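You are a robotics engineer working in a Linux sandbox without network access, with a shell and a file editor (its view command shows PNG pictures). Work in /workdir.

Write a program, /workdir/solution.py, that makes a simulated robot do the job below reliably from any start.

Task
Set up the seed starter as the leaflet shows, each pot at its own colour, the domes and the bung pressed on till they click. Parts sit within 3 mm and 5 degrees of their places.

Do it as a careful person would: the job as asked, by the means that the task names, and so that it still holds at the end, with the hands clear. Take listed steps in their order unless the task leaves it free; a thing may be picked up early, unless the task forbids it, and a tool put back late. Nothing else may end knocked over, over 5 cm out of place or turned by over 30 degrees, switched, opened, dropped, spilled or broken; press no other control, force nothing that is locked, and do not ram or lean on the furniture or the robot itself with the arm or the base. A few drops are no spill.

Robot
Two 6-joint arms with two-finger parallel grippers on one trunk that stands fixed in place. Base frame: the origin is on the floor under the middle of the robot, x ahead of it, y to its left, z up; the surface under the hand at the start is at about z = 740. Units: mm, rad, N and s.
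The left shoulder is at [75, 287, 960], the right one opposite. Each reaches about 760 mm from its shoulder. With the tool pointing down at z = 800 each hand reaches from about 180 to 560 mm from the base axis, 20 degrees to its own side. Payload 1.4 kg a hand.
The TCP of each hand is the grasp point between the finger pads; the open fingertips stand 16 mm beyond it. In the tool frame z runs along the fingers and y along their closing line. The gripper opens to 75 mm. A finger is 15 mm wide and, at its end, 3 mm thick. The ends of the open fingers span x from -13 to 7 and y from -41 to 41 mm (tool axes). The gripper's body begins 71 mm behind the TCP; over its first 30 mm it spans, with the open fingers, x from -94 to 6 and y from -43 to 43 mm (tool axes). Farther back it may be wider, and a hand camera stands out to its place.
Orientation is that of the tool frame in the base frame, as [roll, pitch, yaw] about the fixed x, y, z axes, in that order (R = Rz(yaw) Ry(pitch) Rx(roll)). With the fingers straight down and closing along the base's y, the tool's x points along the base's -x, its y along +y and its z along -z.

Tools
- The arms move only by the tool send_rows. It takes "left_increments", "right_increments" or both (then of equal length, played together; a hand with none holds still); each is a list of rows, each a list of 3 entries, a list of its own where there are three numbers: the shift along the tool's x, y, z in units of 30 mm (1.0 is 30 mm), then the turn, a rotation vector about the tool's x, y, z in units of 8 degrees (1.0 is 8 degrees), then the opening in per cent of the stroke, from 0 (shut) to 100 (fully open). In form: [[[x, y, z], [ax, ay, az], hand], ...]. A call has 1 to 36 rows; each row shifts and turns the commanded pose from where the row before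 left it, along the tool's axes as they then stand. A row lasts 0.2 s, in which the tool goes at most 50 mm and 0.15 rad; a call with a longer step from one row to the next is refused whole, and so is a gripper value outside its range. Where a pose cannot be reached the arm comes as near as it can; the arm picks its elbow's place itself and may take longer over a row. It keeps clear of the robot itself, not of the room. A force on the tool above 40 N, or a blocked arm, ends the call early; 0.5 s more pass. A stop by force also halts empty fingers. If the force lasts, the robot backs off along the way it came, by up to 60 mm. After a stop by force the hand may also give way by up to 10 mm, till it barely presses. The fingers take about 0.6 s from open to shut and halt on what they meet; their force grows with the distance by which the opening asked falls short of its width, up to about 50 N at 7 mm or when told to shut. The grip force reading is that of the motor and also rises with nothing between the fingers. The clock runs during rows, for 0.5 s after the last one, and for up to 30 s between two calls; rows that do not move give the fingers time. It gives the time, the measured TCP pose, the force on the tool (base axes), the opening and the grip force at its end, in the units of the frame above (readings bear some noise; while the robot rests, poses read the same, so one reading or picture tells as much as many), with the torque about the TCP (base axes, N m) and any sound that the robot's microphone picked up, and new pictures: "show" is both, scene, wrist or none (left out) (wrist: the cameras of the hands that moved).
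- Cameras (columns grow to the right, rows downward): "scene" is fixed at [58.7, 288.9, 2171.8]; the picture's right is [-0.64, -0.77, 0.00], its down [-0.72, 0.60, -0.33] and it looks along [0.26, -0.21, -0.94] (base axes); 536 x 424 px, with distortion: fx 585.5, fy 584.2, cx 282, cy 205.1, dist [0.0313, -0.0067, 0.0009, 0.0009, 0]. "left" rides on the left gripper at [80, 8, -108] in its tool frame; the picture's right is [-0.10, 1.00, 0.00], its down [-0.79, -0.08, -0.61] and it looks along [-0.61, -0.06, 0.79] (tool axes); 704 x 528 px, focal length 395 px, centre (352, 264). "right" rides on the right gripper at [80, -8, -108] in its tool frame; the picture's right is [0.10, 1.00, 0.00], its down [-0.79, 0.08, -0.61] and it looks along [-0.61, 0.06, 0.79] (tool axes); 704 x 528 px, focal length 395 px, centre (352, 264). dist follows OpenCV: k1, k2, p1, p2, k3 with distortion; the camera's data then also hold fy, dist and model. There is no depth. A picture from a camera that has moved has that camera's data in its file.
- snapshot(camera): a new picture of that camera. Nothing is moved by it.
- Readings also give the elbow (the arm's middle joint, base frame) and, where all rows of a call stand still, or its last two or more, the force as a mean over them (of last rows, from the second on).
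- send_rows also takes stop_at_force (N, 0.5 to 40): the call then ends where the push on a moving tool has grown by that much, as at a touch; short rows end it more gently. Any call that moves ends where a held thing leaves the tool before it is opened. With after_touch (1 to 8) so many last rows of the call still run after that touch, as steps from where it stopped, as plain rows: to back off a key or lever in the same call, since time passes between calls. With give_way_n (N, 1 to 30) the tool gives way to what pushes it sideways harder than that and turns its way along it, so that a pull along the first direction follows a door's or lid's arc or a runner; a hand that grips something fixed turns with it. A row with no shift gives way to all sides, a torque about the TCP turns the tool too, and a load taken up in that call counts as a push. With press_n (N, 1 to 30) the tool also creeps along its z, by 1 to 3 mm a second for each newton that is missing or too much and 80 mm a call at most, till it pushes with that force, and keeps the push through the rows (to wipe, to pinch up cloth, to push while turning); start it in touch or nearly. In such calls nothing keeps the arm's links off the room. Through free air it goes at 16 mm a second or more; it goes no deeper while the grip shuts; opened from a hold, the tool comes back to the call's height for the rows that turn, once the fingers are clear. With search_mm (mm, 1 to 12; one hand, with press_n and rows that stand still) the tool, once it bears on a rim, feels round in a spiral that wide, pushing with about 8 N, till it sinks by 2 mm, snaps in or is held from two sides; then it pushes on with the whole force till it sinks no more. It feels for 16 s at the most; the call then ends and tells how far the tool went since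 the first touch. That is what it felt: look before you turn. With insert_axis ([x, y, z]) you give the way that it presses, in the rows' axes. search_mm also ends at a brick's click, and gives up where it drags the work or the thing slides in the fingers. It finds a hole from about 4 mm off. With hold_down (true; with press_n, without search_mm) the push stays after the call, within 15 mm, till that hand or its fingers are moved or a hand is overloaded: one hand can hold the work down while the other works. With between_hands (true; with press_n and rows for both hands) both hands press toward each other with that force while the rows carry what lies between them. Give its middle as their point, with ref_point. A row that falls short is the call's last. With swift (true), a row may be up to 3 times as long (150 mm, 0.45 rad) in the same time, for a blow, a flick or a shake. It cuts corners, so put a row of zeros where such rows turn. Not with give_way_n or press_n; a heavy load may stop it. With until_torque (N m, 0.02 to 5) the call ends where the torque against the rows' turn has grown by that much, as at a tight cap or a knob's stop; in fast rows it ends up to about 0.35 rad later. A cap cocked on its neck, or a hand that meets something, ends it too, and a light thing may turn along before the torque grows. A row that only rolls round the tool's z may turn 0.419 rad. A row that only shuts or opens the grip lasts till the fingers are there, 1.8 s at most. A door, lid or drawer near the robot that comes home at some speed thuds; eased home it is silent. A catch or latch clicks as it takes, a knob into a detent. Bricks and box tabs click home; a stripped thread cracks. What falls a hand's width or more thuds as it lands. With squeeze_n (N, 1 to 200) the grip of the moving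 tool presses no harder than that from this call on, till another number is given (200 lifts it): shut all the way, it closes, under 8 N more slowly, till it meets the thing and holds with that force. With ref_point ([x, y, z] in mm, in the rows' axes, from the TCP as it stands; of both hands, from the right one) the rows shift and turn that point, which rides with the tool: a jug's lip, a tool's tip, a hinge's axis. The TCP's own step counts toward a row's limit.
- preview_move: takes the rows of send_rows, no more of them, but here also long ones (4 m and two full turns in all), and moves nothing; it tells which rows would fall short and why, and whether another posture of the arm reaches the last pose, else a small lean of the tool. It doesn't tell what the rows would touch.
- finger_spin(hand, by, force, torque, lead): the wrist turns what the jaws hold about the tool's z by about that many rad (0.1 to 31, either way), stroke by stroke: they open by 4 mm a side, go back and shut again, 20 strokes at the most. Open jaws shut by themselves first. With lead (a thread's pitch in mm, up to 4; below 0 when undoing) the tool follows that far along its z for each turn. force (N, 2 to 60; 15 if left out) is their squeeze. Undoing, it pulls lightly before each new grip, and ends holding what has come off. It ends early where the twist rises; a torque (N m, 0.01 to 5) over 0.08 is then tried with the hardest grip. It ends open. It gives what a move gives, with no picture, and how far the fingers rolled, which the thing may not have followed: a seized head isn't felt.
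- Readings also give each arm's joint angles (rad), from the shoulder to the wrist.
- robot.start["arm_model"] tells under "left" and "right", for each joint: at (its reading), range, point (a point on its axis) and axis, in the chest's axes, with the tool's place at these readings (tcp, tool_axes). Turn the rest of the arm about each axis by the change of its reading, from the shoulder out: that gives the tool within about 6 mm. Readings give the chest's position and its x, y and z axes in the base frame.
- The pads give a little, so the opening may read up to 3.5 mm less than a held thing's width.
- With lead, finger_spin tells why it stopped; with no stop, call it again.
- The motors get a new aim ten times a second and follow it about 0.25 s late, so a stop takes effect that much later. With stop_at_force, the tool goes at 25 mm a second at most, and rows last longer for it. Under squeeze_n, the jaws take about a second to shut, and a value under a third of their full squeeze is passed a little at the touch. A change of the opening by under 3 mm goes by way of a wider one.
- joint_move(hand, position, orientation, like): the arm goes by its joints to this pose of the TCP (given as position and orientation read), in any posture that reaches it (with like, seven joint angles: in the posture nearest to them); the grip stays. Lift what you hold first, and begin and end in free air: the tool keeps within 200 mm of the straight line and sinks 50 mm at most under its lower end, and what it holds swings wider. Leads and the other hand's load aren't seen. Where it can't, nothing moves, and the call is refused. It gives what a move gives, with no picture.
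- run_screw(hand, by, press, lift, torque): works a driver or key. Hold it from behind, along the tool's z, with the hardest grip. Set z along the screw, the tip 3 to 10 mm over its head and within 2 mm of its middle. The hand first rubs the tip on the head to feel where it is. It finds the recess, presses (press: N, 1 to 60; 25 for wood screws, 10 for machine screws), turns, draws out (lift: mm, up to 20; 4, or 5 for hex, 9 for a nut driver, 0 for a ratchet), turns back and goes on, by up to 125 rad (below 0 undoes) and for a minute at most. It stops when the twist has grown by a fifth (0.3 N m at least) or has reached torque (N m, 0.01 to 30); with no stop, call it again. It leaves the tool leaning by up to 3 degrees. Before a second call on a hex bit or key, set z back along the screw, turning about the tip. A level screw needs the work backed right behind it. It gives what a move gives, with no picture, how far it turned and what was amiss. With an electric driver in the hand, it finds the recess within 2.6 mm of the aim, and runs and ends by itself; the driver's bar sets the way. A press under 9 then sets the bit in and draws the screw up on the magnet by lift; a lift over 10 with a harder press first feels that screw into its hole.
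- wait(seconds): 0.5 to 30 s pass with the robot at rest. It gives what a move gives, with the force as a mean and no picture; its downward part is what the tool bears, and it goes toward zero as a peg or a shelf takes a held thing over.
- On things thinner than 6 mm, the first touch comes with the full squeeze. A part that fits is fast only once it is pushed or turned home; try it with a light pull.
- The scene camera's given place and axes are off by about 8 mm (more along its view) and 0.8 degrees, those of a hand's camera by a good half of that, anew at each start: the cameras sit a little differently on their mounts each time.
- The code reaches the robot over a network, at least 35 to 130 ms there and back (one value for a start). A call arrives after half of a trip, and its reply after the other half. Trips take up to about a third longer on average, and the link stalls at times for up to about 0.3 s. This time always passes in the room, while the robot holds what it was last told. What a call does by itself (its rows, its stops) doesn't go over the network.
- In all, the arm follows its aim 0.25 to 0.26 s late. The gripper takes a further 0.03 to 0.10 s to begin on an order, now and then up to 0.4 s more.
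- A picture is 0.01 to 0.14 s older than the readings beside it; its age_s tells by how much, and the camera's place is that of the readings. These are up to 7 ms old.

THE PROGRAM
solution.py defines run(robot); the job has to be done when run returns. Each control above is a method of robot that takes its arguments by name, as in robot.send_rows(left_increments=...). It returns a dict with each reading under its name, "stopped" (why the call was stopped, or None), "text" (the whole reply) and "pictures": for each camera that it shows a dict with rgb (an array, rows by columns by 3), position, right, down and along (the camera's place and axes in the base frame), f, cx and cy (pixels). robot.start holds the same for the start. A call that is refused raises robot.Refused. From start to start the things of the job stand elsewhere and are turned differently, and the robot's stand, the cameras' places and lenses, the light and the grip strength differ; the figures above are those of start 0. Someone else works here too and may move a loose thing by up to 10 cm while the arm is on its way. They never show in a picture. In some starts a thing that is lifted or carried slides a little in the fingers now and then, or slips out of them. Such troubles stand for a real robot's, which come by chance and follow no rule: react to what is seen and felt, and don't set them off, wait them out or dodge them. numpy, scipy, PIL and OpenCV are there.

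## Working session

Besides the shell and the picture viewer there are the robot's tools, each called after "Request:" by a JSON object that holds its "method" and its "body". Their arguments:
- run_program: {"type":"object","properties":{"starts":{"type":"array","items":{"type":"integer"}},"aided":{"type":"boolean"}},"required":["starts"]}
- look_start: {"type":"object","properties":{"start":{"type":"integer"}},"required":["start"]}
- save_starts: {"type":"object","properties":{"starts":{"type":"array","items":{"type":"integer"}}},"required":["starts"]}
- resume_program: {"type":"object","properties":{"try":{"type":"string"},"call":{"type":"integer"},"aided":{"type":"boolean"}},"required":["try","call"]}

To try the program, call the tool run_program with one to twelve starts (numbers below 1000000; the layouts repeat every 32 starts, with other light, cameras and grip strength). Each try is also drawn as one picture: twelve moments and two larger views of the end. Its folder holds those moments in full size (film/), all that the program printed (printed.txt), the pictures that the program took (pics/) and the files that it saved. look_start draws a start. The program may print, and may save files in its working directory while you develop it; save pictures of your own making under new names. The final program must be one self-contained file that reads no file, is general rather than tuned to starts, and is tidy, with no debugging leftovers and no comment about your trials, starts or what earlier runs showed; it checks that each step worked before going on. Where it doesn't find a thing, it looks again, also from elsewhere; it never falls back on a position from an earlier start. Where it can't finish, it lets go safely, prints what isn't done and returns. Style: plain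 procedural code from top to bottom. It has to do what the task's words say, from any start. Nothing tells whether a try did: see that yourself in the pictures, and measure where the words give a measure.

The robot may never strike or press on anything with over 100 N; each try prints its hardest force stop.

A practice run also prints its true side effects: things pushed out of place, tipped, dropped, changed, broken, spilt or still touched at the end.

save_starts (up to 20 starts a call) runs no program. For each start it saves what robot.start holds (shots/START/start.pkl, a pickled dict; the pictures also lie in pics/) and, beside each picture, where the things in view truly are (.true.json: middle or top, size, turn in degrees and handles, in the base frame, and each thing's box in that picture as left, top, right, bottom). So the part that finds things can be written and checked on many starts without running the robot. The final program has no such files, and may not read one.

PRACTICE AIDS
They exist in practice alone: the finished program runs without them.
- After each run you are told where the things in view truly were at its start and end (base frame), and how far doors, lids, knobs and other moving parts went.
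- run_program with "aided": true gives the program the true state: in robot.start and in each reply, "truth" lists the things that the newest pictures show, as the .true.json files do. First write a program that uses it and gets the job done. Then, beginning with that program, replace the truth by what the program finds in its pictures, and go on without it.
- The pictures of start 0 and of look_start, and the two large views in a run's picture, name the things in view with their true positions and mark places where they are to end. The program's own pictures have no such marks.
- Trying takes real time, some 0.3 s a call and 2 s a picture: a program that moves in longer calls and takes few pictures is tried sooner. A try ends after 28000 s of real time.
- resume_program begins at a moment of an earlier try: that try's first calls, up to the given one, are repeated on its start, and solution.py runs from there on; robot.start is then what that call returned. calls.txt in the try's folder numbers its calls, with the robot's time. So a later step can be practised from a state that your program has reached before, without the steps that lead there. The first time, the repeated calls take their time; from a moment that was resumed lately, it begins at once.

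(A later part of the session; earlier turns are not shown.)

```bash
cd /workdir; cat src/10_geom.py src/12_parts.py src/15_grip.py src/17_arm.py
```

```text
import cv2
import numpy as np
from scipy.spatial import ConvexHull
from scipy.spatial.transform import Rotation

# ---------------------------------------------------------------- poses

UP = np.array([0.0, 0.0, 1.0])


def turn(vector):
    return Rotation.from_rotvec(vector).as_matrix()


def turn_of(matrix):
    return Rotation.from_matrix(matrix).as_rotvec()


def pose(position=(0, 0, 0), axes=np.eye(3)):
    result = np.eye(4)
    result[:3, :3], result[:3, 3] = axes, position
    return result


def upright(position, yaw=0.0):
    return pose(position, turn(UP * yaw))


def carry(frame, points):
    return np.asarray(points, float) @ frame[:3, :3].T + frame[:3, 3]


def shifted(frame, shift):
    return pose(frame[:3, 3] + shift, frame[:3, :3])


def twisted(frame, twist, pivot):
    """The frame turned about a pivot by twist[3:] and shifted by twist[:3]."""
    axes = turn(twist[3:])
    return pose(pivot + axes @ (frame[:3, 3] - pivot) + twist[:3], axes @ frame[:3, :3])


def yaw_of(frame):
    return np.arctan2(frame[1, 0] - frame[0, 1], frame[0, 0] + frame[1, 1])


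def lean_of(frame):
    return np.degrees(np.arccos(np.clip(frame[2, 2], -1, 1)))


def unit(vectors):
    return vectors / (np.linalg.norm(vectors, axis=-1, keepdims=True) + 1e-12)


def soft_step(x):
    return 0.5 + 0.5 * np.tanh(x)


inv = np.linalg.inv
norm = np.linalg.norm

# ---------------------------------------------------------------- shapes


def rim(radius, z, half, at):
    """Points and outward normals round a circle, or along the sides of a rounded rectangle."""
    if not any(half):
        angle = np.linspace(0, 2 * np.pi, max(24, int(radius * 2.6)), endpoint=False)
        out = np.c_[np.cos(angle), np.sin(angle), 0 * angle]
        return out * radius + [*at, z], out
    points, normals = [], []
    for axis in (0, 1):
        count = max(2, int(half[1 - axis] / 2))
        for side in (-1, 1):
            line = np.zeros((count, 3))
            line[:, axis] = side * (half[axis] + radius)
            line[:, 1 - axis] = half[1 - axis] * (2 * np.arange(count) + 1 - count) / count
            points.append(line + [*at, z])
            normals.append(np.tile(np.eye(3)[axis] * side, (count, 1)))
    return np.vstack(points), np.vstack(normals)


def hull(points):
    planes = ConvexHull(points).equations
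    centre = (points.min(0) + points.max(0)) / 2
    return {"planes": planes[np.unique(planes.round(3), axis=0, return_index=True)[1]],
            "centre": centre, "reach": norm(points - centre, axis=1).max()}


def solid(colour, profile, half=(0, 0), at=(0, 0), clear=False):
    """A convex body: a (radius, z) profile swept round an axis or round a rectangle."""
    profile = np.array(profile, float)
    step = unit(np.diff(profile, axis=0))
    slopes = np.vstack([[0, -1], np.c_[step[:, 1], -step[:, 0]], [0, 1]])
    points, across, below, above = [], [], [], []
    for i, (radius, z) in enumerate(profile):
        ring, out = rim(radius, z, half, at)
        points.append(ring)
        across.append(out)
        below.append(out * slopes[i, 0] + UP * slopes[i, 1])
        above.append(out * slopes[i + 1, 0] + UP * slopes[i + 1, 1])
    angle = (np.arange(16) + 0.5) * np.pi / 8
    out = np.c_[np.cos(angle), np.sin(angle)]
    corners = np.vstack([np.c_[np.sign(out) * half + out * r + at, np.full(16, z)] for r, z in profile])
    return {"colour": colour, "profile": profile, "slopes": slopes, "half": half, "at": at, "clear": clear,
            "points": np.vstack(points), "along": np.cross(UP, np.vstack(across)),
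            "below": np.vstack(below), "above": np.vstack(above), **hull(corners)}


def mark(colour, radius, z, side, half=(0, 0), at=(0, 0), halves=(True, True), sunk=False):
    """An edge within a thing's outline, on its near or far half or both. The colour lies on the
    given side of it: "out" from the axis, "in" towards it, "below" or "above"."""
    points, out = rim(radius, z, half, at)
    away = {"out": -out, "in": out, "below": 0 * out + UP, "above": 0 * out - UP}[side]
    return {"colour": colour, "points": points, "along": np.cross(UP, out), "out": out, "away": away,
            "halves": halves, "sunk": sunk}


def solid_outline(body, eye):
    """Points of a body's outline as seen from the eye, with its direction and outward normal there."""
    to_eye = eye - body["points"]
    edge = (to_eye * body["below"]).sum(1) * (to_eye * body["above"]).sum(1) < 0
    points, along = [body["points"][edge]], [body["along"][edge]]
    away = [unit(body["below"][edge] + body["above"][edge])]
    signs = [(1, 1), (1, -1), (-1, 1), (-1, -1)] if any(body["half"]) else [(0, 0)]
    for (r0, z0), (r1, z1), (nr, nz) in zip(body["profile"], body["profile"][1:], body["slopes"][1:]):
        count = max(1, int(np.hypot(r1 - r0, z1 - z0) / 2.5))
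        part = (np.arange(count) + 0.5)[:, None] / count
        for sign in signs:
            centre = np.multiply(sign, body["half"]) + body["at"]
            offset = eye[:2] - centre
            cosine = (r0 - nz * (eye[2] - z0) / nr) / (norm(offset) + 1e-9)
            for side in (-1, 1) if abs(cosine) < 1 else ():
                angle = np.arctan2(offset[1], offset[0]) + side * np.arccos(cosine)
                out = np.array([np.cos(angle), np.sin(angle), 0])
                if (out[:2] * sign >= 0).all():
                    line = out * (r1 - r0) + UP * (z1 - z0)
                    points.append(np.r_[centre, z0] + out * r0 + part * line)
                    along.append(np.tile(unit(line), (count, 1)))
                    away.append(np.tile(out * nr + UP * nz, (count, 1)))
    return np.vstack(points), np.vstack(along), np.vstack(away)


def mark_outline(edge, eye):
    facing = (unit(eye - edge["points"]) * edge["out"]).sum(1)
    if all(edge["halves"]):
        keep = np.ones(len(facing), bool)
    else:
        keep = facing > 0.15 if edge["halves"][0] else facing < -0.15
    return edge["points"][keep], edge["along"][keep], edge["away"][keep]


def ray_hits(body, eye, points):
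    """Where the rays from the eye enter a body: 0 is the eye, 1 the point, infinity a miss."""
    rays = points - eye
    to_centre = body["centre"] - eye
    near = to_centre @ to_centre - (unit(rays) @ to_centre) ** 2 < body["reach"] ** 2
    result = np.full(len(points), np.inf)
    if near.any():
        slope = rays[near] @ body["planes"][:, :3].T
        cross = -(body["planes"][:, :3] @ eye + body["planes"][:, 3]) / np.where(slope == 0, 1e-9, slope)
        enter = np.where(slope < 0, cross, -np.inf).max(1)
        leave = np.where(slope >= 0, cross, np.inf).min(1)
        result[near] = np.where((enter < leave) & (leave > 0), enter, np.inf)
    return result


# ---------------------------------------------------------------- the kit (mm, each part from its foot)

TABLE, BOARD = 740.0, 748.0
COLOURS = ("purple", "orange", "blue")
POT_HOLES = ((-8, 95), (-8, 29), (-8, -37))
STEM_HOLE, FILLER_HOLE = (20, -105), (-28, -105)
TROUGH_FLOOR, TROUGH_RIM, DECK_SEAT, DECK_THICKNESS = 4.0, 56.0, 50.0, 5.8
NEAR, FAR = (True, False), (False, True)


def pot_shape(colour):
    return [solid(colour, [(20, 0), (21, 1), (23.5, 30)]), solid(colour, [(28.3, 30), (28.3, 34.6)]),
            solid(colour, [(24.7, 34.6), (24.7, 47), (23.7, 48)]), mark("light", 21.6, 48, "out")]


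def deck_shape():
    half, top = (55.7, 130.7), DECK_THICKNESS
    shape = [solid(None, [(0.3, 0), (0.3, top)], half), solid("shade", [(0.3, top), (0.3, 28)], (2.8, 96), (48, 29)),
             mark("green", 0.3, top, "in", half, halves=FAR), mark("light", 0.3, top, "in", half, halves=NEAR),
             mark("shade", 0.3, 0, "above", half, halves=NEAR)]
    for at, radius in [(hole, 24.6) for hole in POT_HOLES] + [(FILLER_HOLE, 10.9), (STEM_HOLE, 5.9)]:
        shape += [mark("green", radius, top, "out", at=at, halves=NEAR),
                  mark("light", radius, top, "out", at=at, halves=FAR)]
        if radius > 8:
            shape.append(mark("shade", radius, 0, "above", at=at, halves=FAR, sunk=True))
    return shape


SHAPES = {
    "trough": [solid("pale", [(0.3, 0), (2.9, 1.1), (4, 3.7), (4, 52.3), (2.9, 54.9), (0.3, 56)], (59, 134)),
               mark("light", 0.3, TROUGH_RIM, "out", (56.6, 131.7)),
               mark("light", 13, 20.3, "out", at=STEM_HOLE, sunk=True)],
    "deck": deck_shape(),
    "float": [solid("pale", [(12.6, 0), (12.6, 18.1), (11.1, 19.6)]), solid("red", [(3.9, 19.6), (3.9, 75), (1.5, 78)])],
    "block": [solid("brown", [(15.8, 0), (17.3, 1.5), (20.8, 53.3), (18.7, 56.9)])],
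    "dome": [solid("teal", [(28, 4), (28, 37.1), (25, 45), (10, 49.9)], clear=True),
             solid("green", [(7.8, 49.9), (7.8, 63), (6.8, 64)]),
             mark("shade", 28.1, 0, "above", halves=NEAR), mark("shade", 27.8, 0, "above", halves=FAR),
             mark("shade", 28.1, 4, "below")],
    "bung": [solid("yellow", [(8.9, 0), (10.1, 1.5), (10.1, 8)]), solid("yellow", [(15.4, 8), (15.4, 10.9)]),
             solid("yellow", [(11.6, 10.9), (11.6, 25), (10.6, 26)])],
    **{colour: pot_shape(colour) for colour in COLOURS}}

# For each kind: half sizes along x and y, height, and the colour, height and radius of its most telling patch.
SIZES = {"trough": (63, 138, 56), "deck": (56, 131, 28), "float": (13, 13, 78), "block": (21, 21, 68),
         "dome": (28, 28, 64), "bung": (16, 16, 26), **{colour: (29, 29, 48) for colour in COLOURS}}
PATCHES = {"trough": ("pale", 35, 80), "deck": ("green", 5, 80), "float": ("red", 50, 8), "block": ("brown", 35, 20),
           "dome": ("green", 57, 8), "bung": ("yellow", 15, 13), **{colour: (colour, 35, 26) for colour in COLOURS}}

# ---------------------------------------------------------------- the gripper (tool frame)

STROKE = 75.0
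# The edge of the finger on the +y side as its camera sees it: down its back, round the tip and up its pad.
FINGER_EDGE = np.array([[6.3, 22.6, -48.1], [5.8, 7.5, -10.8], [5.8, 2.8, 15.6], [5.3, 0.4, 17.8],
                        [-7.5, -0.3, 14.7], [-54.1, 2.3, -38.3]])
FINGER_CORNER = np.array([5.8, 0.0, 16.5])


def finger_shape(side):
    """The edges of a fully open finger."""
    corners = (FINGER_EDGE + [0, STROKE / 2, 0]) * [1, side, 1]
    shape = []
    for i, count, away in ((0, 14, (0, side, 0)), (1, 10, (0, side, 0)), (3, 4, (0, -side, 0)), (4, 16, (0, -side, 0))):
        line = corners[i + 1] - corners[i]
        shape.append({"colour": "black", "points": corners[i] + np.linspace(0.15, 0.88, count)[:, None] * line,
                      "along": np.tile(unit(line), (count, 1)), "away": np.tile(away, (count, 1)),
                      "out": np.zeros((count, 3)), "halves": (True, True), "sunk": True})
    return shape


def gripper_shape(opening):
    """The fingers and the gripper's body, a little too large, as they hide things from a camera."""
    tip = [[7, -1, 18.5], [7, 3.6, 18.5], [-8.5, -1, 16], [-8.5, 3.6, 16]]
    waist = [[7, -0.5, -10], [7, 8.5, -10], [-32, -0.5, -10], [-32, 8.5, -10]]
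    root = [[7, 1, -57], [7, 29, -57], [-74, 1, -57], [-74, 29, -57], [7, 25, -46]]
    width = max(opening / 2 + 30, 50)
    pieces = [np.array([[x, y, z] for x in (-94, 8) for y in (-width, width) for z in (-240, -55)], float)]
    for side in (-1, 1):
        pieces += [(np.array(piece) + [0, opening / 2, 0]) * [1, side, 1] for piece in (tip + waist, waist + root)]
    return [{"colour": None, "clear": False, **hull(piece)} for piece in pieces]


# ---------------------------------------------------------------- the arms

HANDS = ("left", "right")
JOINTS = [0, 1, 3, 4, 5, 6]
MIDDLE_POSTURE = np.array([0, 0.75, 1.25, 1.1, 1.57, 0])
FRICTION_LAG = np.array([0.0047, 0.016, 0.010, 0.011, 0.0085, 0.006])
FINGERS_DOWN = np.diag([-1.0, 1.0, -1.0])


def leaning(heading, lean):
    """Tool axes with the fingers closing level and leaning from straight down towards the heading."""
    return turn(UP * heading) @ turn([0, -np.radians(lean), 0]) @ FINGERS_DOWN


def make_arm(start, hand):
    model = start["arm_model"][hand]
    chest = pose(start["chest position"], Rotation.from_matrix(np.transpose(start["chest axes"])).as_matrix())
    limits = np.array(model["range"])[JOINTS]
    tool = pose(model["tcp"], Rotation.from_matrix(np.transpose(model["tool_axes"])).as_matrix())
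    arm = {"at": np.array(model["at"])[JOINTS], "points": carry(chest, np.array(model["point"])[JOINTS]),
           "axes": unit(np.array(model["axis"])[JOINTS] @ chest[:3, :3].T), "tool": chest @ tool,
           "low": limits[:, 0] + [0.05, 0.05, 0.3, 0.04, 0.05, 0.05], "high": limits[:, 1] - 0.04,
           "errors": np.r_[np.zeros(9), np.radians([0.8, 0.3, 0.9])],
           "lag": np.array([-FRICTION_LAG, FRICTION_LAG])}
    arm["middle"] = read_tool(arm, MIDDLE_POSTURE)[1][:3]
    return arm


def read_tool(arm, angles):
    """The tool's pose as the motors read it at these angles, and its twist for a turn of each joint."""
    chain, points, axes = np.eye(4), [], []
    for point, axis, step in zip(arm["points"], arm["axes"], turn(arm["axes"] * (angles - arm["at"])[:, None])):
        points.append(carry(chain, point))
        axes.append(chain[:3, :3] @ axis)
        chain = chain @ pose(point - step @ point, step)
    tool = chain @ arm["tool"]
    return tool, np.vstack([np.cross(axes, tool[:3, 3] - points).T, np.transpose(axes)])


def true_tool(arm, angles):
    """The same with the arm's errors (joint zeros, a shift, sag), and the tool's twist for each of those."""
    zeros, shift, sag = arm["errors"][:6], arm["errors"][6:9], arm["errors"][9:]
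    levers = -read_tool(arm, angles)[1][2, 1:4] / 500
    tool, slopes = read_tool(arm, angles + zeros + np.r_[0, sag * levers, 0, 0])
    by_error = np.hstack([slopes - np.vstack([arm["middle"], np.zeros((3, 6))]), np.eye(6)[:, :3], slopes[:, 1:4] * levers])
    return shifted(tool, shift - arm["middle"] @ zeros), slopes, by_error


def solve_angles(arm, model, target, angles, limited=True):
    """Joint angles that bring the tool to the target, and by how many mm they miss it."""
    scale = np.array([1, 1, 1, 250, 250, 250])
    for _ in range(40):
        tool, slopes = model(arm, angles)[:2]
        miss = np.r_[target[:3, 3] - tool[:3, 3], turn_of(target[:3, :3] @ tool[:3, :3].T)] * scale
        if norm(miss) < 0.02:
            break
        slopes = slopes * scale[:, None]
        step = np.linalg.solve(slopes.T @ slopes + 9 * np.eye(6), slopes.T @ miss)
        before, angles = angles, angles + step * min(1, 0.3 / abs(step).max())
        if limited:
            angles = np.clip(angles, arm["low"], arm["high"])
        if abs(angles - before).max() < 1e-5:
            break
    return angles, norm(miss)
```

```bash
cd /workdir; cat src/20_vision.py src/25_world.py
```

```text
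# ---------------------------------------------------------------- pictures

WOOD_TINT = np.array([0.19, -0.38])


def tint(rgb):
    """Red and blue against green, and brightness, all as logarithms."""
    logs = np.log(np.maximum(rgb, 0) + 8)
    return logs[..., 0] - logs[..., 1], logs[..., 2] - logs[..., 1], logs[..., 1]


def make_view(picture):
    """A picture made ready for measuring, with the camera's pose as the robot reads it."""
    rgb = np.asarray(picture["rgb"]).astype(np.float32)
    focal = np.array([picture["f"], picture.get("fy", picture["f"])])
    centre = np.array([picture["cx"], picture["cy"]]) - 0.5
    if picture.get("dist") is not None:
        lens = np.array([[focal[0], 0, centre[0]], [0, focal[1], centre[1]], [0, 0, 1]])
        rgb = cv2.undistort(rgb, lens, np.asarray(picture["dist"], float))
    rgb = cv2.GaussianBlur(rgb, (0, 0), 0.6)
    red, blue, light = tint(rgb[::4, ::4])
    wood = (red > 0.06) & (red < 0.4) & (blue < -0.22) & (blue > -0.65)
    cast = np.zeros(2)
    if wood.mean() > 0.1:
        cast = np.clip([np.median(red[wood]), np.median(blue[wood])] - WOOD_TINT, -0.06, 0.06)
    axes = Rotation.from_matrix(np.column_stack([picture["right"], picture["down"], picture["along"]]))
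    return {"rgb": rgb, "focal": focal, "centre": centre, "cast": cast, "maps": {},
            "light": np.percentile(light, 75), "camera": pose(picture["position"], axes.as_matrix())}


def likeness(colour, rgb, view):
    """How much these pixels look like a colour, from 0 to 1."""
    red, blue, light = tint(rgb)
    red, blue, light = red - view["cast"][0], blue - view["cast"][1], light - view["light"]
    tests = {"green": (-0.15 - red, 0.12 - blue, blue + 0.65),
             "blue": (-0.08 - red, blue - 0.1),
             "purple": (red - 0.06, blue - 0.08),
             "orange": (red - 0.37, -0.55 - blue),
             "red": (red - 0.42, blue + 0.55, 0.12 - blue),
             "yellow": (0.27 - red, red + 0.15, -0.62 - blue),
             "brown": ((-0.42 - light) / 3, red + 0.06, 0.36 - red, blue + 0.4, 0.12 - blue),
             "pale": (blue - red + 0.36, red + 0.2, 0.2 - blue, (light + 1) / 3),
             "teal": (-0.01 - red, red + 0.25, 0.1 - blue),
             "black": ((-0.3 - light) / 3, 0.2 - red)}[colour]
    return np.prod([soft_step(test / 0.07) for test in tests], axis=0)


def contrast(colour, inner, outer, view):
    """How much two rows of pixels look like the inside and the outside of an edge of that colour."""
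    if colour in ("light", "shade"):
        step = (tint(inner)[2] - tint(outer)[2]) * (1 if colour == "light" else -1)
        return np.clip(step / 0.2, 0, 1)
    inside, outside = likeness(colour, inner, view), likeness(colour, outer, view)
    faint = 0.3 * np.clip(np.log((inside + 1e-4) / (outside + 1e-4)), 0, 1)
    return np.clip(1.5 * (inside - outside), faint, 1)


def project(view, points):
    local = carry(inv(view["camera"]), points)
    depth = np.maximum(local[..., 2], 1.0)
    return local[..., :2] / depth[..., None] * view["focal"] + view["centre"], depth


def sample(image, pixels):
    pixels = np.asarray(pixels, np.float32)
    return cv2.remap(image, pixels[..., 0], pixels[..., 1], cv2.INTER_LINEAR, borderMode=cv2.BORDER_REPLICATE)


def in_picture(view, pixels, margin=4):
    return ((pixels > margin) & (pixels < np.array(view["rgb"].shape[1::-1]) - 1 - margin)).all(-1)


def outline(view, thing, others):
    """The visible edges of a thing: points, their colours and their outward normals in the picture."""
    eye = carry(inv(thing["pose"]), view["camera"][:3, 3])
    opaque = [body for body in thing["shape"] if "planes" in body and not body["clear"]]
    pieces = []
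    for part in thing["shape"]:
        if part["colour"] is None:
            continue
        if "planes" in part:
            points, along, away = solid_outline(part, eye)
            probe, limit = points + 0.8 * away, np.inf
        else:
            points, along, away = mark_outline(part, eye)
            probe, limit = points + unit(eye - points), -np.inf if part["sunk"] else 1
        keep = np.ones(len(points), bool)
        for body in opaque:
            if body is not part:
                keep &= ray_hits(body, eye, probe) >= limit
        pieces.append((points[keep], along[keep], away[keep], np.full(keep.sum(), part["colour"], "U6")))
    points, along, away, colours = (np.concatenate(column) for column in zip(*pieces))
    points, axes = carry(thing["pose"], points), thing["pose"][:3, :3]
    pixels, depth = project(view, points)
    tangent = project(view, points + along @ axes.T)[0] - pixels
    normals = unit(tangent[:, ::-1] * [1, -1])
    outward = ((project(view, points + away @ axes.T)[0] - pixels) * normals).sum(1)
    keep = in_picture(view, pixels) & (depth > 25) & (abs(outward) * depth > 0.12 * view["focal"][0])
    for other in others:
        if other is not thing and keep.any():
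            back = inv(other["pose"])
            eye, local = carry(back, view["camera"][:3, 3]), carry(back, points)
            for body in other["shape"]:
                if "planes" in body and not body["clear"]:
                    keep &= ray_hits(body, eye, local) > 1 - 2.0 / depth
    return {"points": points[keep], "colours": colours[keep], "pixels": pixels[keep],
            "normals": (normals * np.sign(outward)[:, None])[keep],
            "weight": np.minimum(norm(tangent, axis=1)[keep] * 2.5 / 4, 1)}


def find_edges(view, edges, reach):
    """For each outline point the offset in pixels to the best edge of its colour, and that edge's strength."""
    if not len(edges["points"]):
        return np.zeros(0), np.zeros(0)
    steps = np.arange(-reach - 2.5, reach + 2.6, 0.5)
    rgb = sample(view["rgb"], edges["pixels"][:, None] + steps[:, None] * edges["normals"][:, None])
    slope = norm(rgb[:, 2:] - rgb[:, :-2], axis=2)[:, 3:-3]
    before, middle, after = slope[:, :-2], slope[:, 1:-1], slope[:, 2:]
    score = np.zeros(middle.shape)
    for colour in set(edges["colours"]):
        rows = edges["colours"] == colour
        score[rows] = contrast(colour, rgb[rows, 1:-9], rgb[rows, 9:-1], view)
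    score *= (middle >= before) & (middle > after)
    score *= middle / (middle + 8)
    steps = steps[5:-5]
    best = np.arange(len(score)), (score * (1 - 0.5 * (steps / reach) ** 2)).argmax(1)
    fine = (after[best] - before[best]) / (2 * (2 * middle[best] - before[best] - after[best]) + 1e-6)
    return steps[best[1]] + 0.5 * np.clip(fine, -0.5, 0.5), score[best]


def edge_slopes(view, edges, pivot):
    """Pixels that each edge point moves along its normal for a twist of the thing about the pivot."""
    local = carry(inv(view["camera"]), edges["points"])
    scaled = edges["normals"] * view["focal"] / local[:, 2:]
    push = np.c_[scaled, -(scaled * local[:, :2]).sum(1) / local[:, 2]] @ view["camera"][:3, :3].T
    return np.c_[push, np.cross(edges["points"] - pivot, push)]


# ---------------------------------------------------------------- what is known of the room
# Hands, cameras and parts are nodes of a tree. Each has a pose on its parent, and one Kalman filter holds
# the uncertainty of all these poses and of the arms' errors. Every picture refines them together.

PLAY = (1.2, 1.2, 1.2, 0.3, 0.3, 0.3)
ARM_SPREAD = np.r_[np.radians([1, 1.5, 1.5, 3, 3, 4]), 6, 6, 6, np.radians([0.5, 0.5, 0.5])]


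def spread_of(spread):
    """A covariance from three spreads in mm and three in degrees."""
    return np.diag(np.r_[spread[:3], np.radians(spread[3:])] ** 2)


def new_states(world, covariance):
    first = len(world["cov"])
    world["cov"] = np.pad(world["cov"], (0, len(covariance)))
    world["cov"][first:, first:] = covariance
    return slice(first, len(world["cov"]))


def add_node(world, name, parent, local, spread, shape=(), kind=None):
    node = {"name": name, "parent": parent, "local": local, "shape": shape, "kind": kind, "support": 0.0,
            "seen": 0.0, "states": new_states(world, spread_of(spread))}
    world["nodes"][name] = node
    refresh(world)
    return node


def refresh(world):
    """Work out every node's pose in the base frame."""
    def place(node):
        if "arm" in node:
            return node["model"][0] @ node["local"]
        return node["local"] if node["parent"] is None else place(node["parent"]) @ node["local"]

    for node in world["nodes"].values():
        if "arm" in node:
            node["model"] = true_tool(node["arm"], node["angles"])
    for node in world["nodes"].values():
        node["pose"] = place(node)


def twists(world, node):
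    """The node's twist about the base's origin for a change of each state."""
    result = np.zeros((6, len(world["cov"])))
    while node is not None:
        about = np.eye(6)
        about[:3, 3:] = np.cross(np.eye(3), node["pose"][:3, 3])
        result[:, node["states"]] = about @ np.kron(np.eye(2), node["pose"][:3, :3])
        if "arm" in node:
            result[:, node["arm"]["states"]] = about @ node["model"][2]
        node = node["parent"]
    return result


def nudge(world, change):
    for node in world["nodes"].values():
        step = change[node["states"]]
        node["local"] = node["local"] @ pose(step[:3], turn(step[3:]))
        if "arm" in node:
            node["arm"]["errors"] = node["arm"]["errors"] + change[node["arm"]["states"]]
    refresh(world)


def loosen(world, node, spread):
    world["cov"][node["states"], node["states"]] += spread_of(spread)


def set_node(world, node, parent, place, spread):
    """Put a node on a parent at a pose in the base frame, and forget what was known of it."""
    node["parent"], node["local"] = parent, place if parent is None else inv(parent["pose"]) @ place
    world["cov"][node["states"]] = world["cov"][:, node["states"]] = 0
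    loosen(world, node, spread)
    refresh(world)


def parts_of(world):
    return [node for node in world["nodes"].values() if node["kind"]]


def root_of(node):
    return node if node["parent"] is None else root_of(node["parent"])


def take_reply(world, reply):
    """Bring the hands up to date with a reply's readings."""
    world["reply"] = reply
    for name in HANDS:
        hand = world["nodes"][name]
        reading = pose(reply[name + "_position"], Rotation.from_euler("xyz", reply[name + "_orientation"]).as_matrix())
        coarse = np.array(reply[name + "_joint angles"])[JOINTS]
        angles = solve_angles(hand["arm"], read_tool, reading, coarse, limited=False)[0]
        kept = np.exp(-np.sqrt(norm(angles - hand["angles"])))
        hand["local"] = pose(hand["local"][:3, 3] * kept, turn(turn_of(hand["local"][:3, :3]) * kept))
        world["cov"][hand["states"]] *= kept
        world["cov"][:, hand["states"]] *= kept
        loosen(world, hand, np.multiply(PLAY, np.sqrt(1 - kept ** 2)))
        if abs(reply[name + "_opening"] - hand["opening"]) > 0.4:
            hand["opening"] = reply[name + "_opening"]
            hand["shape"] = gripper_shape(hand["opening"])
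        hand["angles"], hand["reading"] = angles, reading
    refresh(world)


def make_world(robot):
    start = robot.start
    world = {"robot": robot, "nodes": {}, "cov": np.zeros((0, 0))}
    add_node(world, "scene camera", None, make_view(start["pictures"]["scene"])["camera"], (5, 5, 12, 0.6, 0.6, 0.6))
    for name, side in zip(HANDS, (1, -1)):
        hand = add_node(world, name, None, np.eye(4), PLAY)
        arm = make_arm(start, name)
        arm["states"] = new_states(world, np.diag(ARM_SPREAD ** 2))
        hand.update(arm=arm, angles=arm["at"], opening=-1.0, grip=100.0, held=None, side=side)
        axes = [[-0.0975 * side, -0.7869, -0.6093], [0.9952, -0.077 * side, -0.0598 * side], [0, -0.6122, 0.7907]]
        mount = pose((80, 8 * side, -108), Rotation.from_matrix(axes).as_matrix())
        hand["camera"] = add_node(world, name + " camera", hand, mount, (2.6, 2.6, 6.5, 0.3, 0.3, 0.3))
        hand["fingers"] = [add_node(world, f"{name} finger {way}", hand, np.eye(4), (0.1, 0.1, 0.1, 0, 0, 0),
                                    finger_shape(way)) for way in (1, -1)]
    take_reply(world, start)
    for name in HANDS:
        world["nodes"][name]["aim"] = world["nodes"][name]["reading"]
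    return world


# ---------------------------------------------------------------- measuring in pictures


def edges_of(world, view, node):
    view["camera"] = view["node"]["pose"]
    hiding = [world["nodes"][name] for name in HANDS] + parts_of(world) if node["kind"] else []
    return outline(view, node, [other for other in hiding if not other.get("lost")])


def state_slopes(world, view, node, edges):
    return edge_slopes(view, edges, np.zeros(3)) @ (twists(world, node) - twists(world, view["node"]))


def colour_map(view, colour):
    if colour not in view["maps"]:
        view["maps"][colour] = cv2.GaussianBlur(likeness(colour, view["rgb"], view).astype(np.float32), (0, 0), 1.2)
    return view["maps"][colour]


def region_score(view, edges, pixels, gap):
    """For each placing of an outline (rows of pixels), how well it has its colours inside and not outside."""
    total = np.zeros(len(pixels))
    for colour in set(edges["colours"]) - {"light", "shade"}:
        rows = edges["colours"] == colour
        image, step = colour_map(view, colour), gap * edges["normals"][rows]
        drop = sample(image, pixels[:, rows] - step) - sample(image, pixels[:, rows] + step)
        total += np.maximum(drop, 0) @ edges["weight"][rows]
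    return total


def grid(span, step):
    line = np.arange(-int(span / step), int(span / step) + 1) * step
    return np.stack(np.meshgrid(line, line), -1).reshape(-1, 2)


def rough_offsets(world, view, nodes):
    """Slide and roll the outlines of these nodes together, as far as they may be off, to where they fit best."""
    outlines = [edges_of(world, view, node) for node in nodes]
    slopes = np.vstack([state_slopes(world, view, node, edges) for node, edges in zip(nodes, outlines)])
    if len(slopes) < 10:
        return {}
    span = np.clip(3.5 * np.percentile(np.sqrt(((slopes @ world["cov"]) * slopes).sum(1)), 80), 8, 90)
    few = {key: np.concatenate([edges[key] for edges in outlines])[::len(slopes) // 400 + 1] for key in outlines[0]}
    centre = few["pixels"].mean(0)
    size = np.sqrt(((few["pixels"] - centre) ** 2).sum(1).mean())
    step = max(2, span / 22)
    shifts, best = grid(span, step), (0, np.eye(2), np.zeros(2))
    most = min(0.5 * span / size, 0.2)
    for roll in np.linspace(-most, most, 2 * min(int(most * size / step), 5) + 3):
        rolled = turn(UP * roll)[:2, :2]
        scores = region_score(view, few, (few["pixels"] - centre) @ rolled.T + centre + shifts[:, None], step + 0.5)
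        scores *= 1 - 0.15 * (shifts ** 2).sum(1) / span ** 2 - 0.05 * (roll / most) ** 2
        if scores.max() > best[0]:
            best = scores.max(), rolled, shifts[scores.argmax()]
    moves = [(edges["pixels"] - centre) @ (best[1] - np.eye(2)).T + best[2] for edges in outlines]
    return {node["name"]: (edges, (move * edges["normals"]).sum(1), edges["weight"] / 8)
            for node, edges, move in zip(nodes, outlines, moves)}


def fine_offsets(world, view, nodes, reach):
    """The offsets of these nodes' outlines to the nearest edges. Notes how much of each has an edge on it."""
    found = {}
    for node in nodes:
        edges = edges_of(world, view, node)
        offsets, strength = find_edges(view, edges, reach)
        node["seen"] = edges["weight"].sum()
        node["support"] = edges["weight"] @ ((strength > 0.12) & (abs(offsets) < 1.3)) / (node["seen"] + 1e-6)
        found[node["name"]] = edges, offsets, strength * edges["weight"] / (1 + (2.5 * offsets / reach) ** 2) / 1.5
    return found


def filter_step(world, view, found, moved):
    """One Gauss-Newton step of the filter's update. Gives the whole change so far and the new covariance."""
    size = len(moved)
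    information, pull = np.zeros((size, size)), np.zeros(size)
    for name, (edges, offsets, weight) in found.items():
        slopes = state_slopes(world, view, world["nodes"][name], edges)
        information += slopes.T @ (slopes * weight[:, None])
        pull += slopes.T @ (weight * offsets)
    covariance = np.linalg.solve(np.eye(size) + world["cov"] @ information, world["cov"])
    total = covariance @ (pull + information @ moved)
    nudge(world, total - moved)
    return total, (covariance + covariance.T) / 2


def fit(world, view, groups, reaches=(7, 5, 4, 3, 2.5, 2, 2)):
    """Fit groups of nodes to a picture. Nodes whose outlines find too few edges are left out."""
    nodes = [node for group in groups for node in group]
    moved, found = np.zeros(len(world["cov"])), {}
    for group in groups:
        if group:
            found.update(rough_offsets(world, view, group))
    moved, covariance = filter_step(world, view, found, moved)
    used = nodes
    for i, reach in enumerate(reaches):
        found = fine_offsets(world, view, used, reach)
        used = [node for node in used if node["seen"] > 2 and (i < 3 or node["support"] > 0.3)]
        moved, covariance = filter_step(world, view, {node["name"]: found[node["name"]] for node in used}, moved)
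    world["cov"] = covariance
    fine_offsets(world, view, nodes, 2)


def view_from(world, camera, picture):
    return {**make_view(picture), "node": camera, "camera": camera["pose"]}


def candidates(view, kind, area, count):
    """Places in an area (x0, x1, y0, y1) where a view from above shows a patch like that of this kind."""
    colour, height, radius = PATCHES[kind]
    x, y = np.meshgrid(np.arange(area[0], area[1], 2.0), np.arange(area[2], area[3], 2.0))
    pixels = project(view, np.dstack([x, y, 0 * x + BOARD + height]))[0]
    plan = sample(colour_map(view, colour), pixels) * in_picture(view, pixels)
    blob = cv2.GaussianBlur(plan, (0, 0), radius / 3) - 0.8 * cv2.GaussianBlur(plan, (0, 0), radius / 1.5)
    peaks = np.argwhere((blob >= cv2.dilate(blob, np.ones((11, 11)))) & (blob > 0.01))
    peaks = sorted(map(tuple, peaks), key=lambda peak: -blob[peak])[:count]
    return [np.array([x[peak], y[peak]]) for peak in peaks]


def search(world, view, kind, area):
    """Poses at which a part of this kind seems to stand in the area, each with a score, the best first."""
    view["camera"] = view["node"]["pose"]
    large = kind in ("trough", "deck")
    hands = [world["nodes"][name] for name in HANDS]
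    results = []
    for spot in candidates(view, kind, area, 4 if large else 10):
        place, yaw = np.r_[spot, TABLE if kind == "trough" else BOARD], 0.0
        stages = ((60, 5, 0.5, 13), (8, 1.5, 0.06, 9)) if large else ((30, 3, 0, 1), (5, 1, 0, 1))
        for span, step, swing, count in stages:
            shifts, options = np.pad(grid(span, step), ((0, 0), (0, 1))), []
            for angle in yaw + np.linspace(-swing, swing, count):
                edges = outline(view, {"shape": SHAPES[kind], "pose": upright(place, angle)}, hands)
                edges = {key: value[::len(value) // 150 + 1] for key, value in edges.items()}
                coloured = ~np.isin(edges["colours"], ("light", "shade"))
                pixels, depth = project(view, edges["points"] + shifts[:, None])
                gap = max(1.5, 0.8 * step * view["focal"][0] / depth.mean()) if coloured.any() else 0
                scores = region_score(view, edges, pixels, gap) / (edges["weight"] @ coloured + 3)
                options.append((scores.max(), angle, place + shifts[scores.argmax()]))
            score, yaw, place = max(options, key=lambda option: option[0])
        results.append((score, upright(place, yaw)))
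    return sorted(results, key=lambda result: -result[0])
```

```bash
cd /workdir; cat dev/vis.py dev/t3.py dev/mos.py dev/crop.py; cat solution.py; ls runs/005_start5 runs/005_start5/* | head -80; cat shots/0/pics/*scene.true.json | head -100
```

```text
import pickle,json,glob,sys,os
for f in sorted(glob.glob('/workdir/src/[12]*.py')): exec(compile(open(f).read(),f,'exec'))
np.set_printoptions(precision=2,suppress=True,linewidth=170)
def load_pic(f):
    p=json.load(open(f[:-4]+'.json')); p['rgb']=cv2.imread(f)[...,::-1]; return p
def draw(view,things,others=None,sc=1.,reach=3):
    im=cv2.resize(np.clip(view['rgb'],0,255).astype(np.uint8)[...,::-1],None,fx=sc,fy=sc,interpolation=cv2.INTER_CUBIC).copy()
    for t in things:
        e=outline(view,t,others or things); d,s=find_edges(view,e,reach)
        for p,dd,ss in zip(e['pixels'],d,s):
            c=(0,0,255) if ss<.15 else (0,255,0) if abs(dd)<1 else (0,255,255)
            cv2.circle(im,tuple(((p+.5)*sc*16-8).astype(int).tolist()),16,c,-1,cv2.LINE_AA,4)
    return im
def mosaic(ims,cols,out='/workdir/dev/m.png'):
    ims=list(ims)
    while len(ims)%cols: ims.append(ims[0]*0)
    cv2.imwrite(out,np.vstack([np.hstack(ims[i:i+cols]) for i in range(0,len(ims),cols)]))
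exec(open('/workdir/dev/vis.py').read())
import time
NAME={'seed starter trough':'trough','water level float':'float','seed starter deck':'deck','purple starter pot':'purple','orange starter pot':'orange','blue starter pot':'blue','compost block':'block','seedling dome':'dome','filler bung':'bung'}
for k in eval(sys.argv[1]):
    t0=time.time()
    st=pickle.load(open(f'shots/{k}/start.pkl','rb'));w=make_world(type('R',(),{'start':st}))
    v=view_from(w,w['nodes']['scene camera'],st['pictures']['scene'])
    tr=[(NAME[t['name']],np.array(t['centre'][:2]),t['yaw']+90) for t in json.load(open(f'shots/{k}/pics/000_scene.true.json'))['things'] if t['name'] in NAME]
    o=[]
    for kind in SHAPES:
        R=search(w,v,kind,(250,720,-560,640));keep=[]
        for s,p in R:
            if all(norm(p[:2,3]-q[:2,3])>35 for _,q in keep): keep.append((s,p))
        n=3 if kind in('block','dome') else 1
        T=[t for t in tr if t[0]==kind]
        f=lambda s,p:f"{s:.2f}"+('' if T and min(norm(p[:2,3]-t[1]) for t in T)<35 else '!')
        o.append(kind[:2]+' '+','.join(f(*r) for r in keep[:n])+'/'+(f'{keep[n][0]:.2f}' if len(keep)>n else '-'))
    fo=[]
    for h in HANDS:
        H=w['nodes'][h];v=view_from(w,H['camera'],st['pictures'][h]);fit(w,v,[[f] for f in H['fingers']])
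        ids,M=pickle.load(open('dev/mounts.pkl','rb'));m=M[ids[k,h]]
        fo.append(f"{norm(H['camera']['local'][:3,3]*[1,H['side'],1]-[80,8,-108]-m[:3]):.1f} s{min(f['support'] for f in H['fingers']):.1f}")
    print(k,' '.join(o),fo,f'{time.time()-t0:.0f}s')
import sys, cv2, numpy as np
# mos.py out cols scale rot files...
out,cols,sc,ro=sys.argv[1],int(sys.argv[2]),float(sys.argv[3]),int(sys.argv[4])
ims=[]
for f in sys.argv[5:]:
    im=cv2.imread(f)
    if ro and 'scene' not in f: im=im[::-1,::-1].copy()
    im=cv2.resize(im,(int(704*sc),int(528*sc)),interpolation=cv2.INTER_CUBIC if sc>1 else cv2.INTER_AREA)
    cv2.putText(im,f.split('/')[-1][:-4],(4,14),0,0.5,(0,255,255),1)
    ims.append(im)
while len(ims)%cols: ims.append(ims[0]*0)
cv2.imwrite(out,np.vstack([np.hstack(ims[i:i+cols]) for i in range(0,len(ims),cols)]))
import sys, cv2, numpy as np
# crop.py out cols cell file:x0,y0,size ...   (coords in 180-rotated picture)
out,cols,cell=sys.argv[1],int(sys.argv[2]),int(sys.argv[3])
ims=[]
for s in sys.argv[4:]:
    f,c=s.split(':'); x,y,w=map(int,c.split(','))
    im=cv2.imread(f)
    if 'scene' not in f: im=im[::-1,::-1]
    im=cv2.copyMakeBorder(im,0,400,0,400,0)[y:y+w,x:x+w]
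    im=cv2.resize(im,(cell,cell),interpolation=cv2.INTER_CUBIC)
    cv2.putText(im,f.split('/')[-1][:-4],(4,14),0,0.5,(0,255,255),1)
    ims.append(im)
while len(ims)%cols: ims.append(ims[0]*0)
cv2.imwrite(out,np.vstack([np.hstack(ims[i:i+cols]) for i in range(0,len(ims),cols)]))
import numpy as np
from scipy.spatial.transform import Rotation as Rot
JO=[0,1,3,4,5,6]
def rv(v): return Rot.from_rotvec(v).as_matrix()
def logr(R): return Rot.from_matrix(R).as_rotvec()
def arm_of(start,h):
    m=start['arm_model'][h]
    ax=np.array(m['axis'])[JO]; ax/=np.linalg.norm(ax,axis=1)[:,None]
    u,_,vt=np.linalg.svd(np.array(m['tool_axes']).T)
    c=np.array([0,0,960.])
    return dict(at=np.array(m['at'])[JO],lim=np.array(m['range'])[JO],pt=np.array(m['point'])[JO]+c,ax=ax,tcp=np.array(m['tcp'])+c,R=u@vt)
def fk(a,q):
    R=np.eye(3);t=np.zeros(3);P=[];A=[]
    for i in range(6):
        P.append(R@a['pt'][i]+t);A.append(R@a['ax'][i])
        Ri=rv(a['ax'][i]*(q[i]-a['at'][i]))
        t=t+R@(a['pt'][i]-Ri@a['pt'][i]);R=R@Ri
    p=R@a['tcp']+t;P=np.array(P);A=np.array(A)
    return p,R@a['R'],np.vstack([np.cross(A,p-P).T,A.T])
def ik(a,p,R,q):
    q=np.array(q,float);W=np.array([1,1,1,300,300,300.])
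    for _ in range(60):
        pp,RR,J=fk(a,q)
        e=np.r_[p-pp,logr(R@RR.T)]*W
        if np.linalg.norm(e)<0.01: break
        J=J*W[:,None]
        d=np.linalg.solve(J.T@J+4*np.eye(6),J.T@e)
        q=np.clip(q+d*min(1,0.3/np.abs(d).max()),a['lim'][:,0],a['lim'][:,1])
    return q,np.linalg.norm(e)
DOWN=np.diag([-1.,1.,-1.])
def rot(axis,deg): return Rot.from_euler(axis,deg,degrees=True).as_matrix()
def ori(yaw,tilt): return rot('z',yaw)@rot('y',-tilt)@DOWN
import numpy as np, pickle, cv2
from scipy.spatial.transform import Rotation as Rot
DOWN=np.diag([-1.,1.,-1.])
def rot(axis,deg): return Rot.from_euler(axis,deg,degrees=True).as_matrix()
LOG=[]
class S: pass
def pose(r,h): return np.array(r[h+'_position'],float), Rot.from_euler('xyz',r[h+'_orientation']).as_matrix()
def rows_to(p0,R0,p1,R1,g,step=30.,astep=0.12,n=None):
    rv=Rot.from_matrix(R0.T@R1).as_rotvec()
    if n is None: n=max(1,int(np.ceil(max(np.linalg.norm(p1-p0)/step,np.linalg.norm(rv)/astep))))
    rows=[];R=R0
    for i in range(n):
        rows.append([(R.T@(p1-p0)/n/30).tolist(),(np.degrees(rv/n)/8).tolist(),g])
        R=R@Rot.from_rotvec(rv/n).as_matrix()
    return rows
def init(robot):
    S.robot=robot; S.r=robot.start
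    S.cmd={h:pose(robot.start,h) for h in ('left','right')}
    S.g={'left':100,'right':100}
def go(h,p,R=None,g=None,show='wrist',step=30.,hold=0,tag='',**kw):
    p=np.array(p,float); p0,R0=S.cmd[h]
    if R is None: R=R0
    if g is not None: S.g[h]=g
    rows=rows_to(p0,R0,p,R,S.g[h],step)+[[[0,0,0],[0,0,0],S.g[h]]]*hold
    if show: kw['show']=show
    r=S.robot.send_rows(**{h+'_increments':rows},**kw)
    S.r=r; S.cmd[h]=(p,R)
    pm,Rm=pose(r,h)
    print(tag,h,'t',r['time_s'],'cmd',p.round(1),'err',(pm-p).round(1),'rerr',np.degrees(Rot.from_matrix(Rm@R.T).as_rotvec()).round(1),'F',r[h+'_force'],'open',r[h+'_opening'],r[h+'_grip_force'],r['stopped'])
    LOG.append(dict(tag=tag,h=h,cmd=(p,R),r={k:v for k,v in r.items() if k not in('left','right','scene')}))
    return r
def dump(): pickle.dump(LOG,open('log.pkl','wb'))
def run(robot):
    init(robot)
    A={h:arm_of(robot.start,h) for h in ('left','right')}
    def safe(h,p,R,**kw):
        p=np.array(p,float)
        q,e=ik(A[h],p,R,np.array(S.r[h+'_joint angles'])[JO])
        if e>.1 or q[2]<.3 or q[3]>1.52: print('skip',h,p,q.round(2),e); return
        go(h,p,R,hold=4,**kw)
    safe('left',[300,250,900],ori(0,-15),show=None)
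    safe('right',[300,-250,900],ori(0,-15),show=None)
    for h,y in (('left',100),('right',-100)):
        safe(h,[260,y,800],ori(0,-25),show=None)
        for g in (100,75,50,25,0):
            safe(h,[260,y,800],ori(0,-25),g=g)
        safe(h,[300,2.5*y,900],ori(0,-15),g=100,show=None)
    # the right camera looks at the left gripper from the side
    safe('left',[400,60,880],ori(0,10),g=100,show=None)
    safe('right',[400,-80,900],ori(80,45))
    safe('right',[400,-60,860],ori(80,45))
    safe('left',[400,60,880],ori(0,10),g=0,show=None)
    safe('right',[400,-40,860],ori(80,45))
    safe('right',[400,-100,880],ori(80,45),show=None)
    safe('left',[400,60,880],ori(-45,10),g=60,show=None)
    safe('right',[400,-40,860],ori(80,45))
    dump()
runs/005_start5/calls.txt
runs/005_start5/film.png
runs/005_start5/log.pkl
runs/005_start5/printed.txt
runs/005_start5/solution.py

runs/005_start5:
calls.txt
film
film.png
log.pkl
pics
printed.txt
solution.py

runs/005_start5/film:
00_0s.png
01_18s.png
02_30s.png
03_47s.png
04_59s.png
05_77s.png
06_89s.png
07_107s.png
08_120s.png
09_141s.png
10_158s.png
11_177s.png

runs/005_start5/pics:
000_left.json
000_left.png
000_right.json
000_right.png
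000_scene.json
000_scene.png
001_left.json
001_left.png
002_left.json
002_left.png
003_left.json
003_left.png
005_left.json
005_left.png
006_left.json
006_left.png
008_left.json
008_left.png
009_left.json
009_left.png
010_left.json
010_left.png
012_left.json
012_left.png
013_left.json
013_left.png
015_left.json
015_left.png
016_left.json
016_left.png
017_left.json
017_left.png
018_left.json
018_left.png
020_left.json
020_left.png
021_left.json
021_left.png
022_left.json
022_left.png
024_left.json
024_left.png
025_left.json
025_left.png
026_left.json
026_left.png
077_right.json
077_right.png
079_right.json
079_right.png
{"time_s": 0.0, "things": [{"name": "seed starter trough", "centre": [559.0, 57.0, 768.0], "size": [276.0, 126.0, 56.0], "yaw": -94.0, "tilt": 0, "foot_top_z": [740.0, 796.0], "box": [161, 136, 274, 238]}, {"name": "water level float", "centre": [440.0, -189.0, 787.0], "size": [25.0, 25.0, 78.0], "yaw": -92.0, "tilt": 0, "foot_top_z": [748.0, 826.0], "box": [317, 152, 327, 169]}, {"name": "seed starter deck", "centre": [561.0, 360.0, 762.0], "size": [262.0, 112.0, 28.0], "yaw": -89.0, "tilt": 0, "foot_top_z": [748.0, 776.0], "box": [69, 213, 181, 314]}, {"name": "purple starter pot", "centre": [438.0, 268.0, 772.0], "size": [57.0, 57.0, 48.0], "yaw": -89.0, "tilt": 0, "foot_top_z": [748.0, 796.0], "box": [171, 261, 195, 285]}, {"name": "compost block", "centre": [526.0, -151.0, 782.0], "size": [41.0, 41.0, 68.0], "yaw": -92.0, "tilt": 0, "foot_top_z": [748.0, 816.0], "box": [283, 135, 299, 157]}, {"name": "orange starter pot", "centre": [436.0, 448.0, 772.0], "size": [57.0, 57.0, 48.0], "yaw": -89.0, "tilt": 0, "foot_top_z": [748.0, 796.0], "box": [110, 310, 136, 335]}, {"name": "compost block", "centre": [524.0, -236.0, 782.0], "size": [41.0, 41.0, 68.0],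 "yaw": -42.0, "tilt": 0, "foot_top_z": [748.0, 816.0], "box": [308, 116, 324, 138]}, {"name": "blue starter pot", "centre": [437.0, 358.0, 772.0], "size": [57.0, 57.0, 48.0], "yaw": -89.0, "tilt": 0, "foot_top_z": [748.0, 796.0], "box": [141, 286, 166, 309]}, {"name": "compost block", "centre": [521.0, -321.0, 782.0], "size": [41.0, 41.0, 68.0], "yaw": 8.0, "tilt": 0, "foot_top_z": [748.0, 816.0], "box": [332, 99, 348, 120]}, {"name": "seedling dome", "centre": [614.0, -154.0, 780.0], "size": [56.0, 56.0, 64.0], "yaw": -92.0, "tilt": 0, "foot_top_z": [748.0, 812.0], "box": [258, 111, 280, 137]}, {"name": "seedling dome", "centre": [612.0, -239.0, 780.0], "size": [56.0, 56.0, 64.0], "yaw": -92.0, "tilt": 0, "foot_top_z": [748.0, 812.0], "box": [284, 94, 305, 120]}, {"name": "seedling dome", "centre": [609.0, -324.0, 780.0], "size": [56.0, 56.0, 64.0], "yaw": -92.0, "tilt": 0, "foot_top_z": [748.0, 812.0], "box": [308, 76, 329, 102]}, {"name": "filler bung", "centre": [438.0, -279.0, 761.0], "size": [31.0, 31.0, 26.0], "yaw": -92.0, "tilt": 0, "foot_top_z": [748.0, 774.0], "box": [342, 137, 354, 150]}]}
```

View /workdir/start0/pics/000_scene.png

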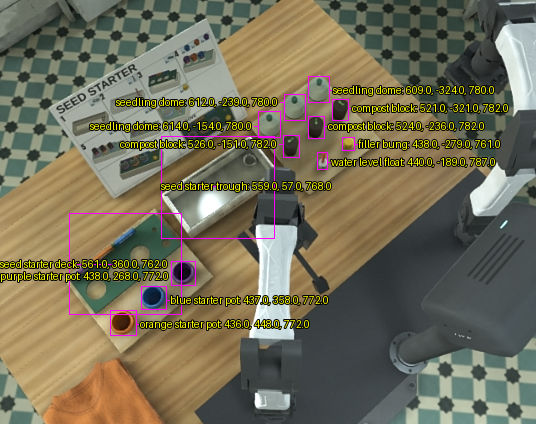

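```bash
cd /workdir; ls runs/005_start5/pics/*.png | tr '\n' ' '; python3 dev/mos.py dev/m.png 4 0.6 1 $(ls runs/005_start5/pics/*left.png | sed -n '2,21p'); python3 dev/mos.py dev/m2.png 4 0.6 1 $(ls runs/005_start5/pics/*right.png | sed -n '2,21p')
```

```text
runs/005_start5/pics/000_left.png runs/005_start5/pics/000_right.png runs/005_start5/pics/000_scene.png runs/005_start5/pics/001_left.png runs/005_start5/pics/002_left.png runs/005_start5/pics/003_left.png runs/005_start5/pics/005_left.png runs/005_start5/pics/006_left.png runs/005_start5/pics/008_left.png runs/005_start5/pics/009_left.png runs/005_start5/pics/010_left.png runs/005_start5/pics/012_left.png runs/005_start5/pics/013_left.png runs/005_start5/pics/015_left.png runs/005_start5/pics/016_left.png runs/005_start5/pics/017_left.png runs/005_start5/pics/018_left.png runs/005_start5/pics/020_left.png runs/005_start5/pics/021_left.png runs/005_start5/pics/022_left.png runs/005_start5/pics/024_left.png runs/005_start5/pics/025_left.png runs/005_start5/pics/026_left.png runs/005_start5/pics/077_right.png runs/005_start5/pics/079_right.png runs/005_start5/pics/080_right.png runs/005_start5/pics/081_right.png runs/005_start5/pics/083_right.png runs/005_start5/pics/084_right.png runs/005_start5/pics/085_right.png runs/005_start5/pics/087_right.png runs/005_start5/pics/088_right.png runs/005_start5/pics/089_right.png runs/005_start5/pics/090_right.png runs/005_start5/pics/092_right.png runs/005_start5/pics/093_right.png runs/005_start5/pics/094_right.png runs/005_start5/pics/095_right.png runs/005_start5/pics/097_right.png runs/005_start5/pics/098_right.png runs/005_start5/pics/099_right.png runs/005_start5/pics/100_right.png runs/005_start5/pics/102_right.png 
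```

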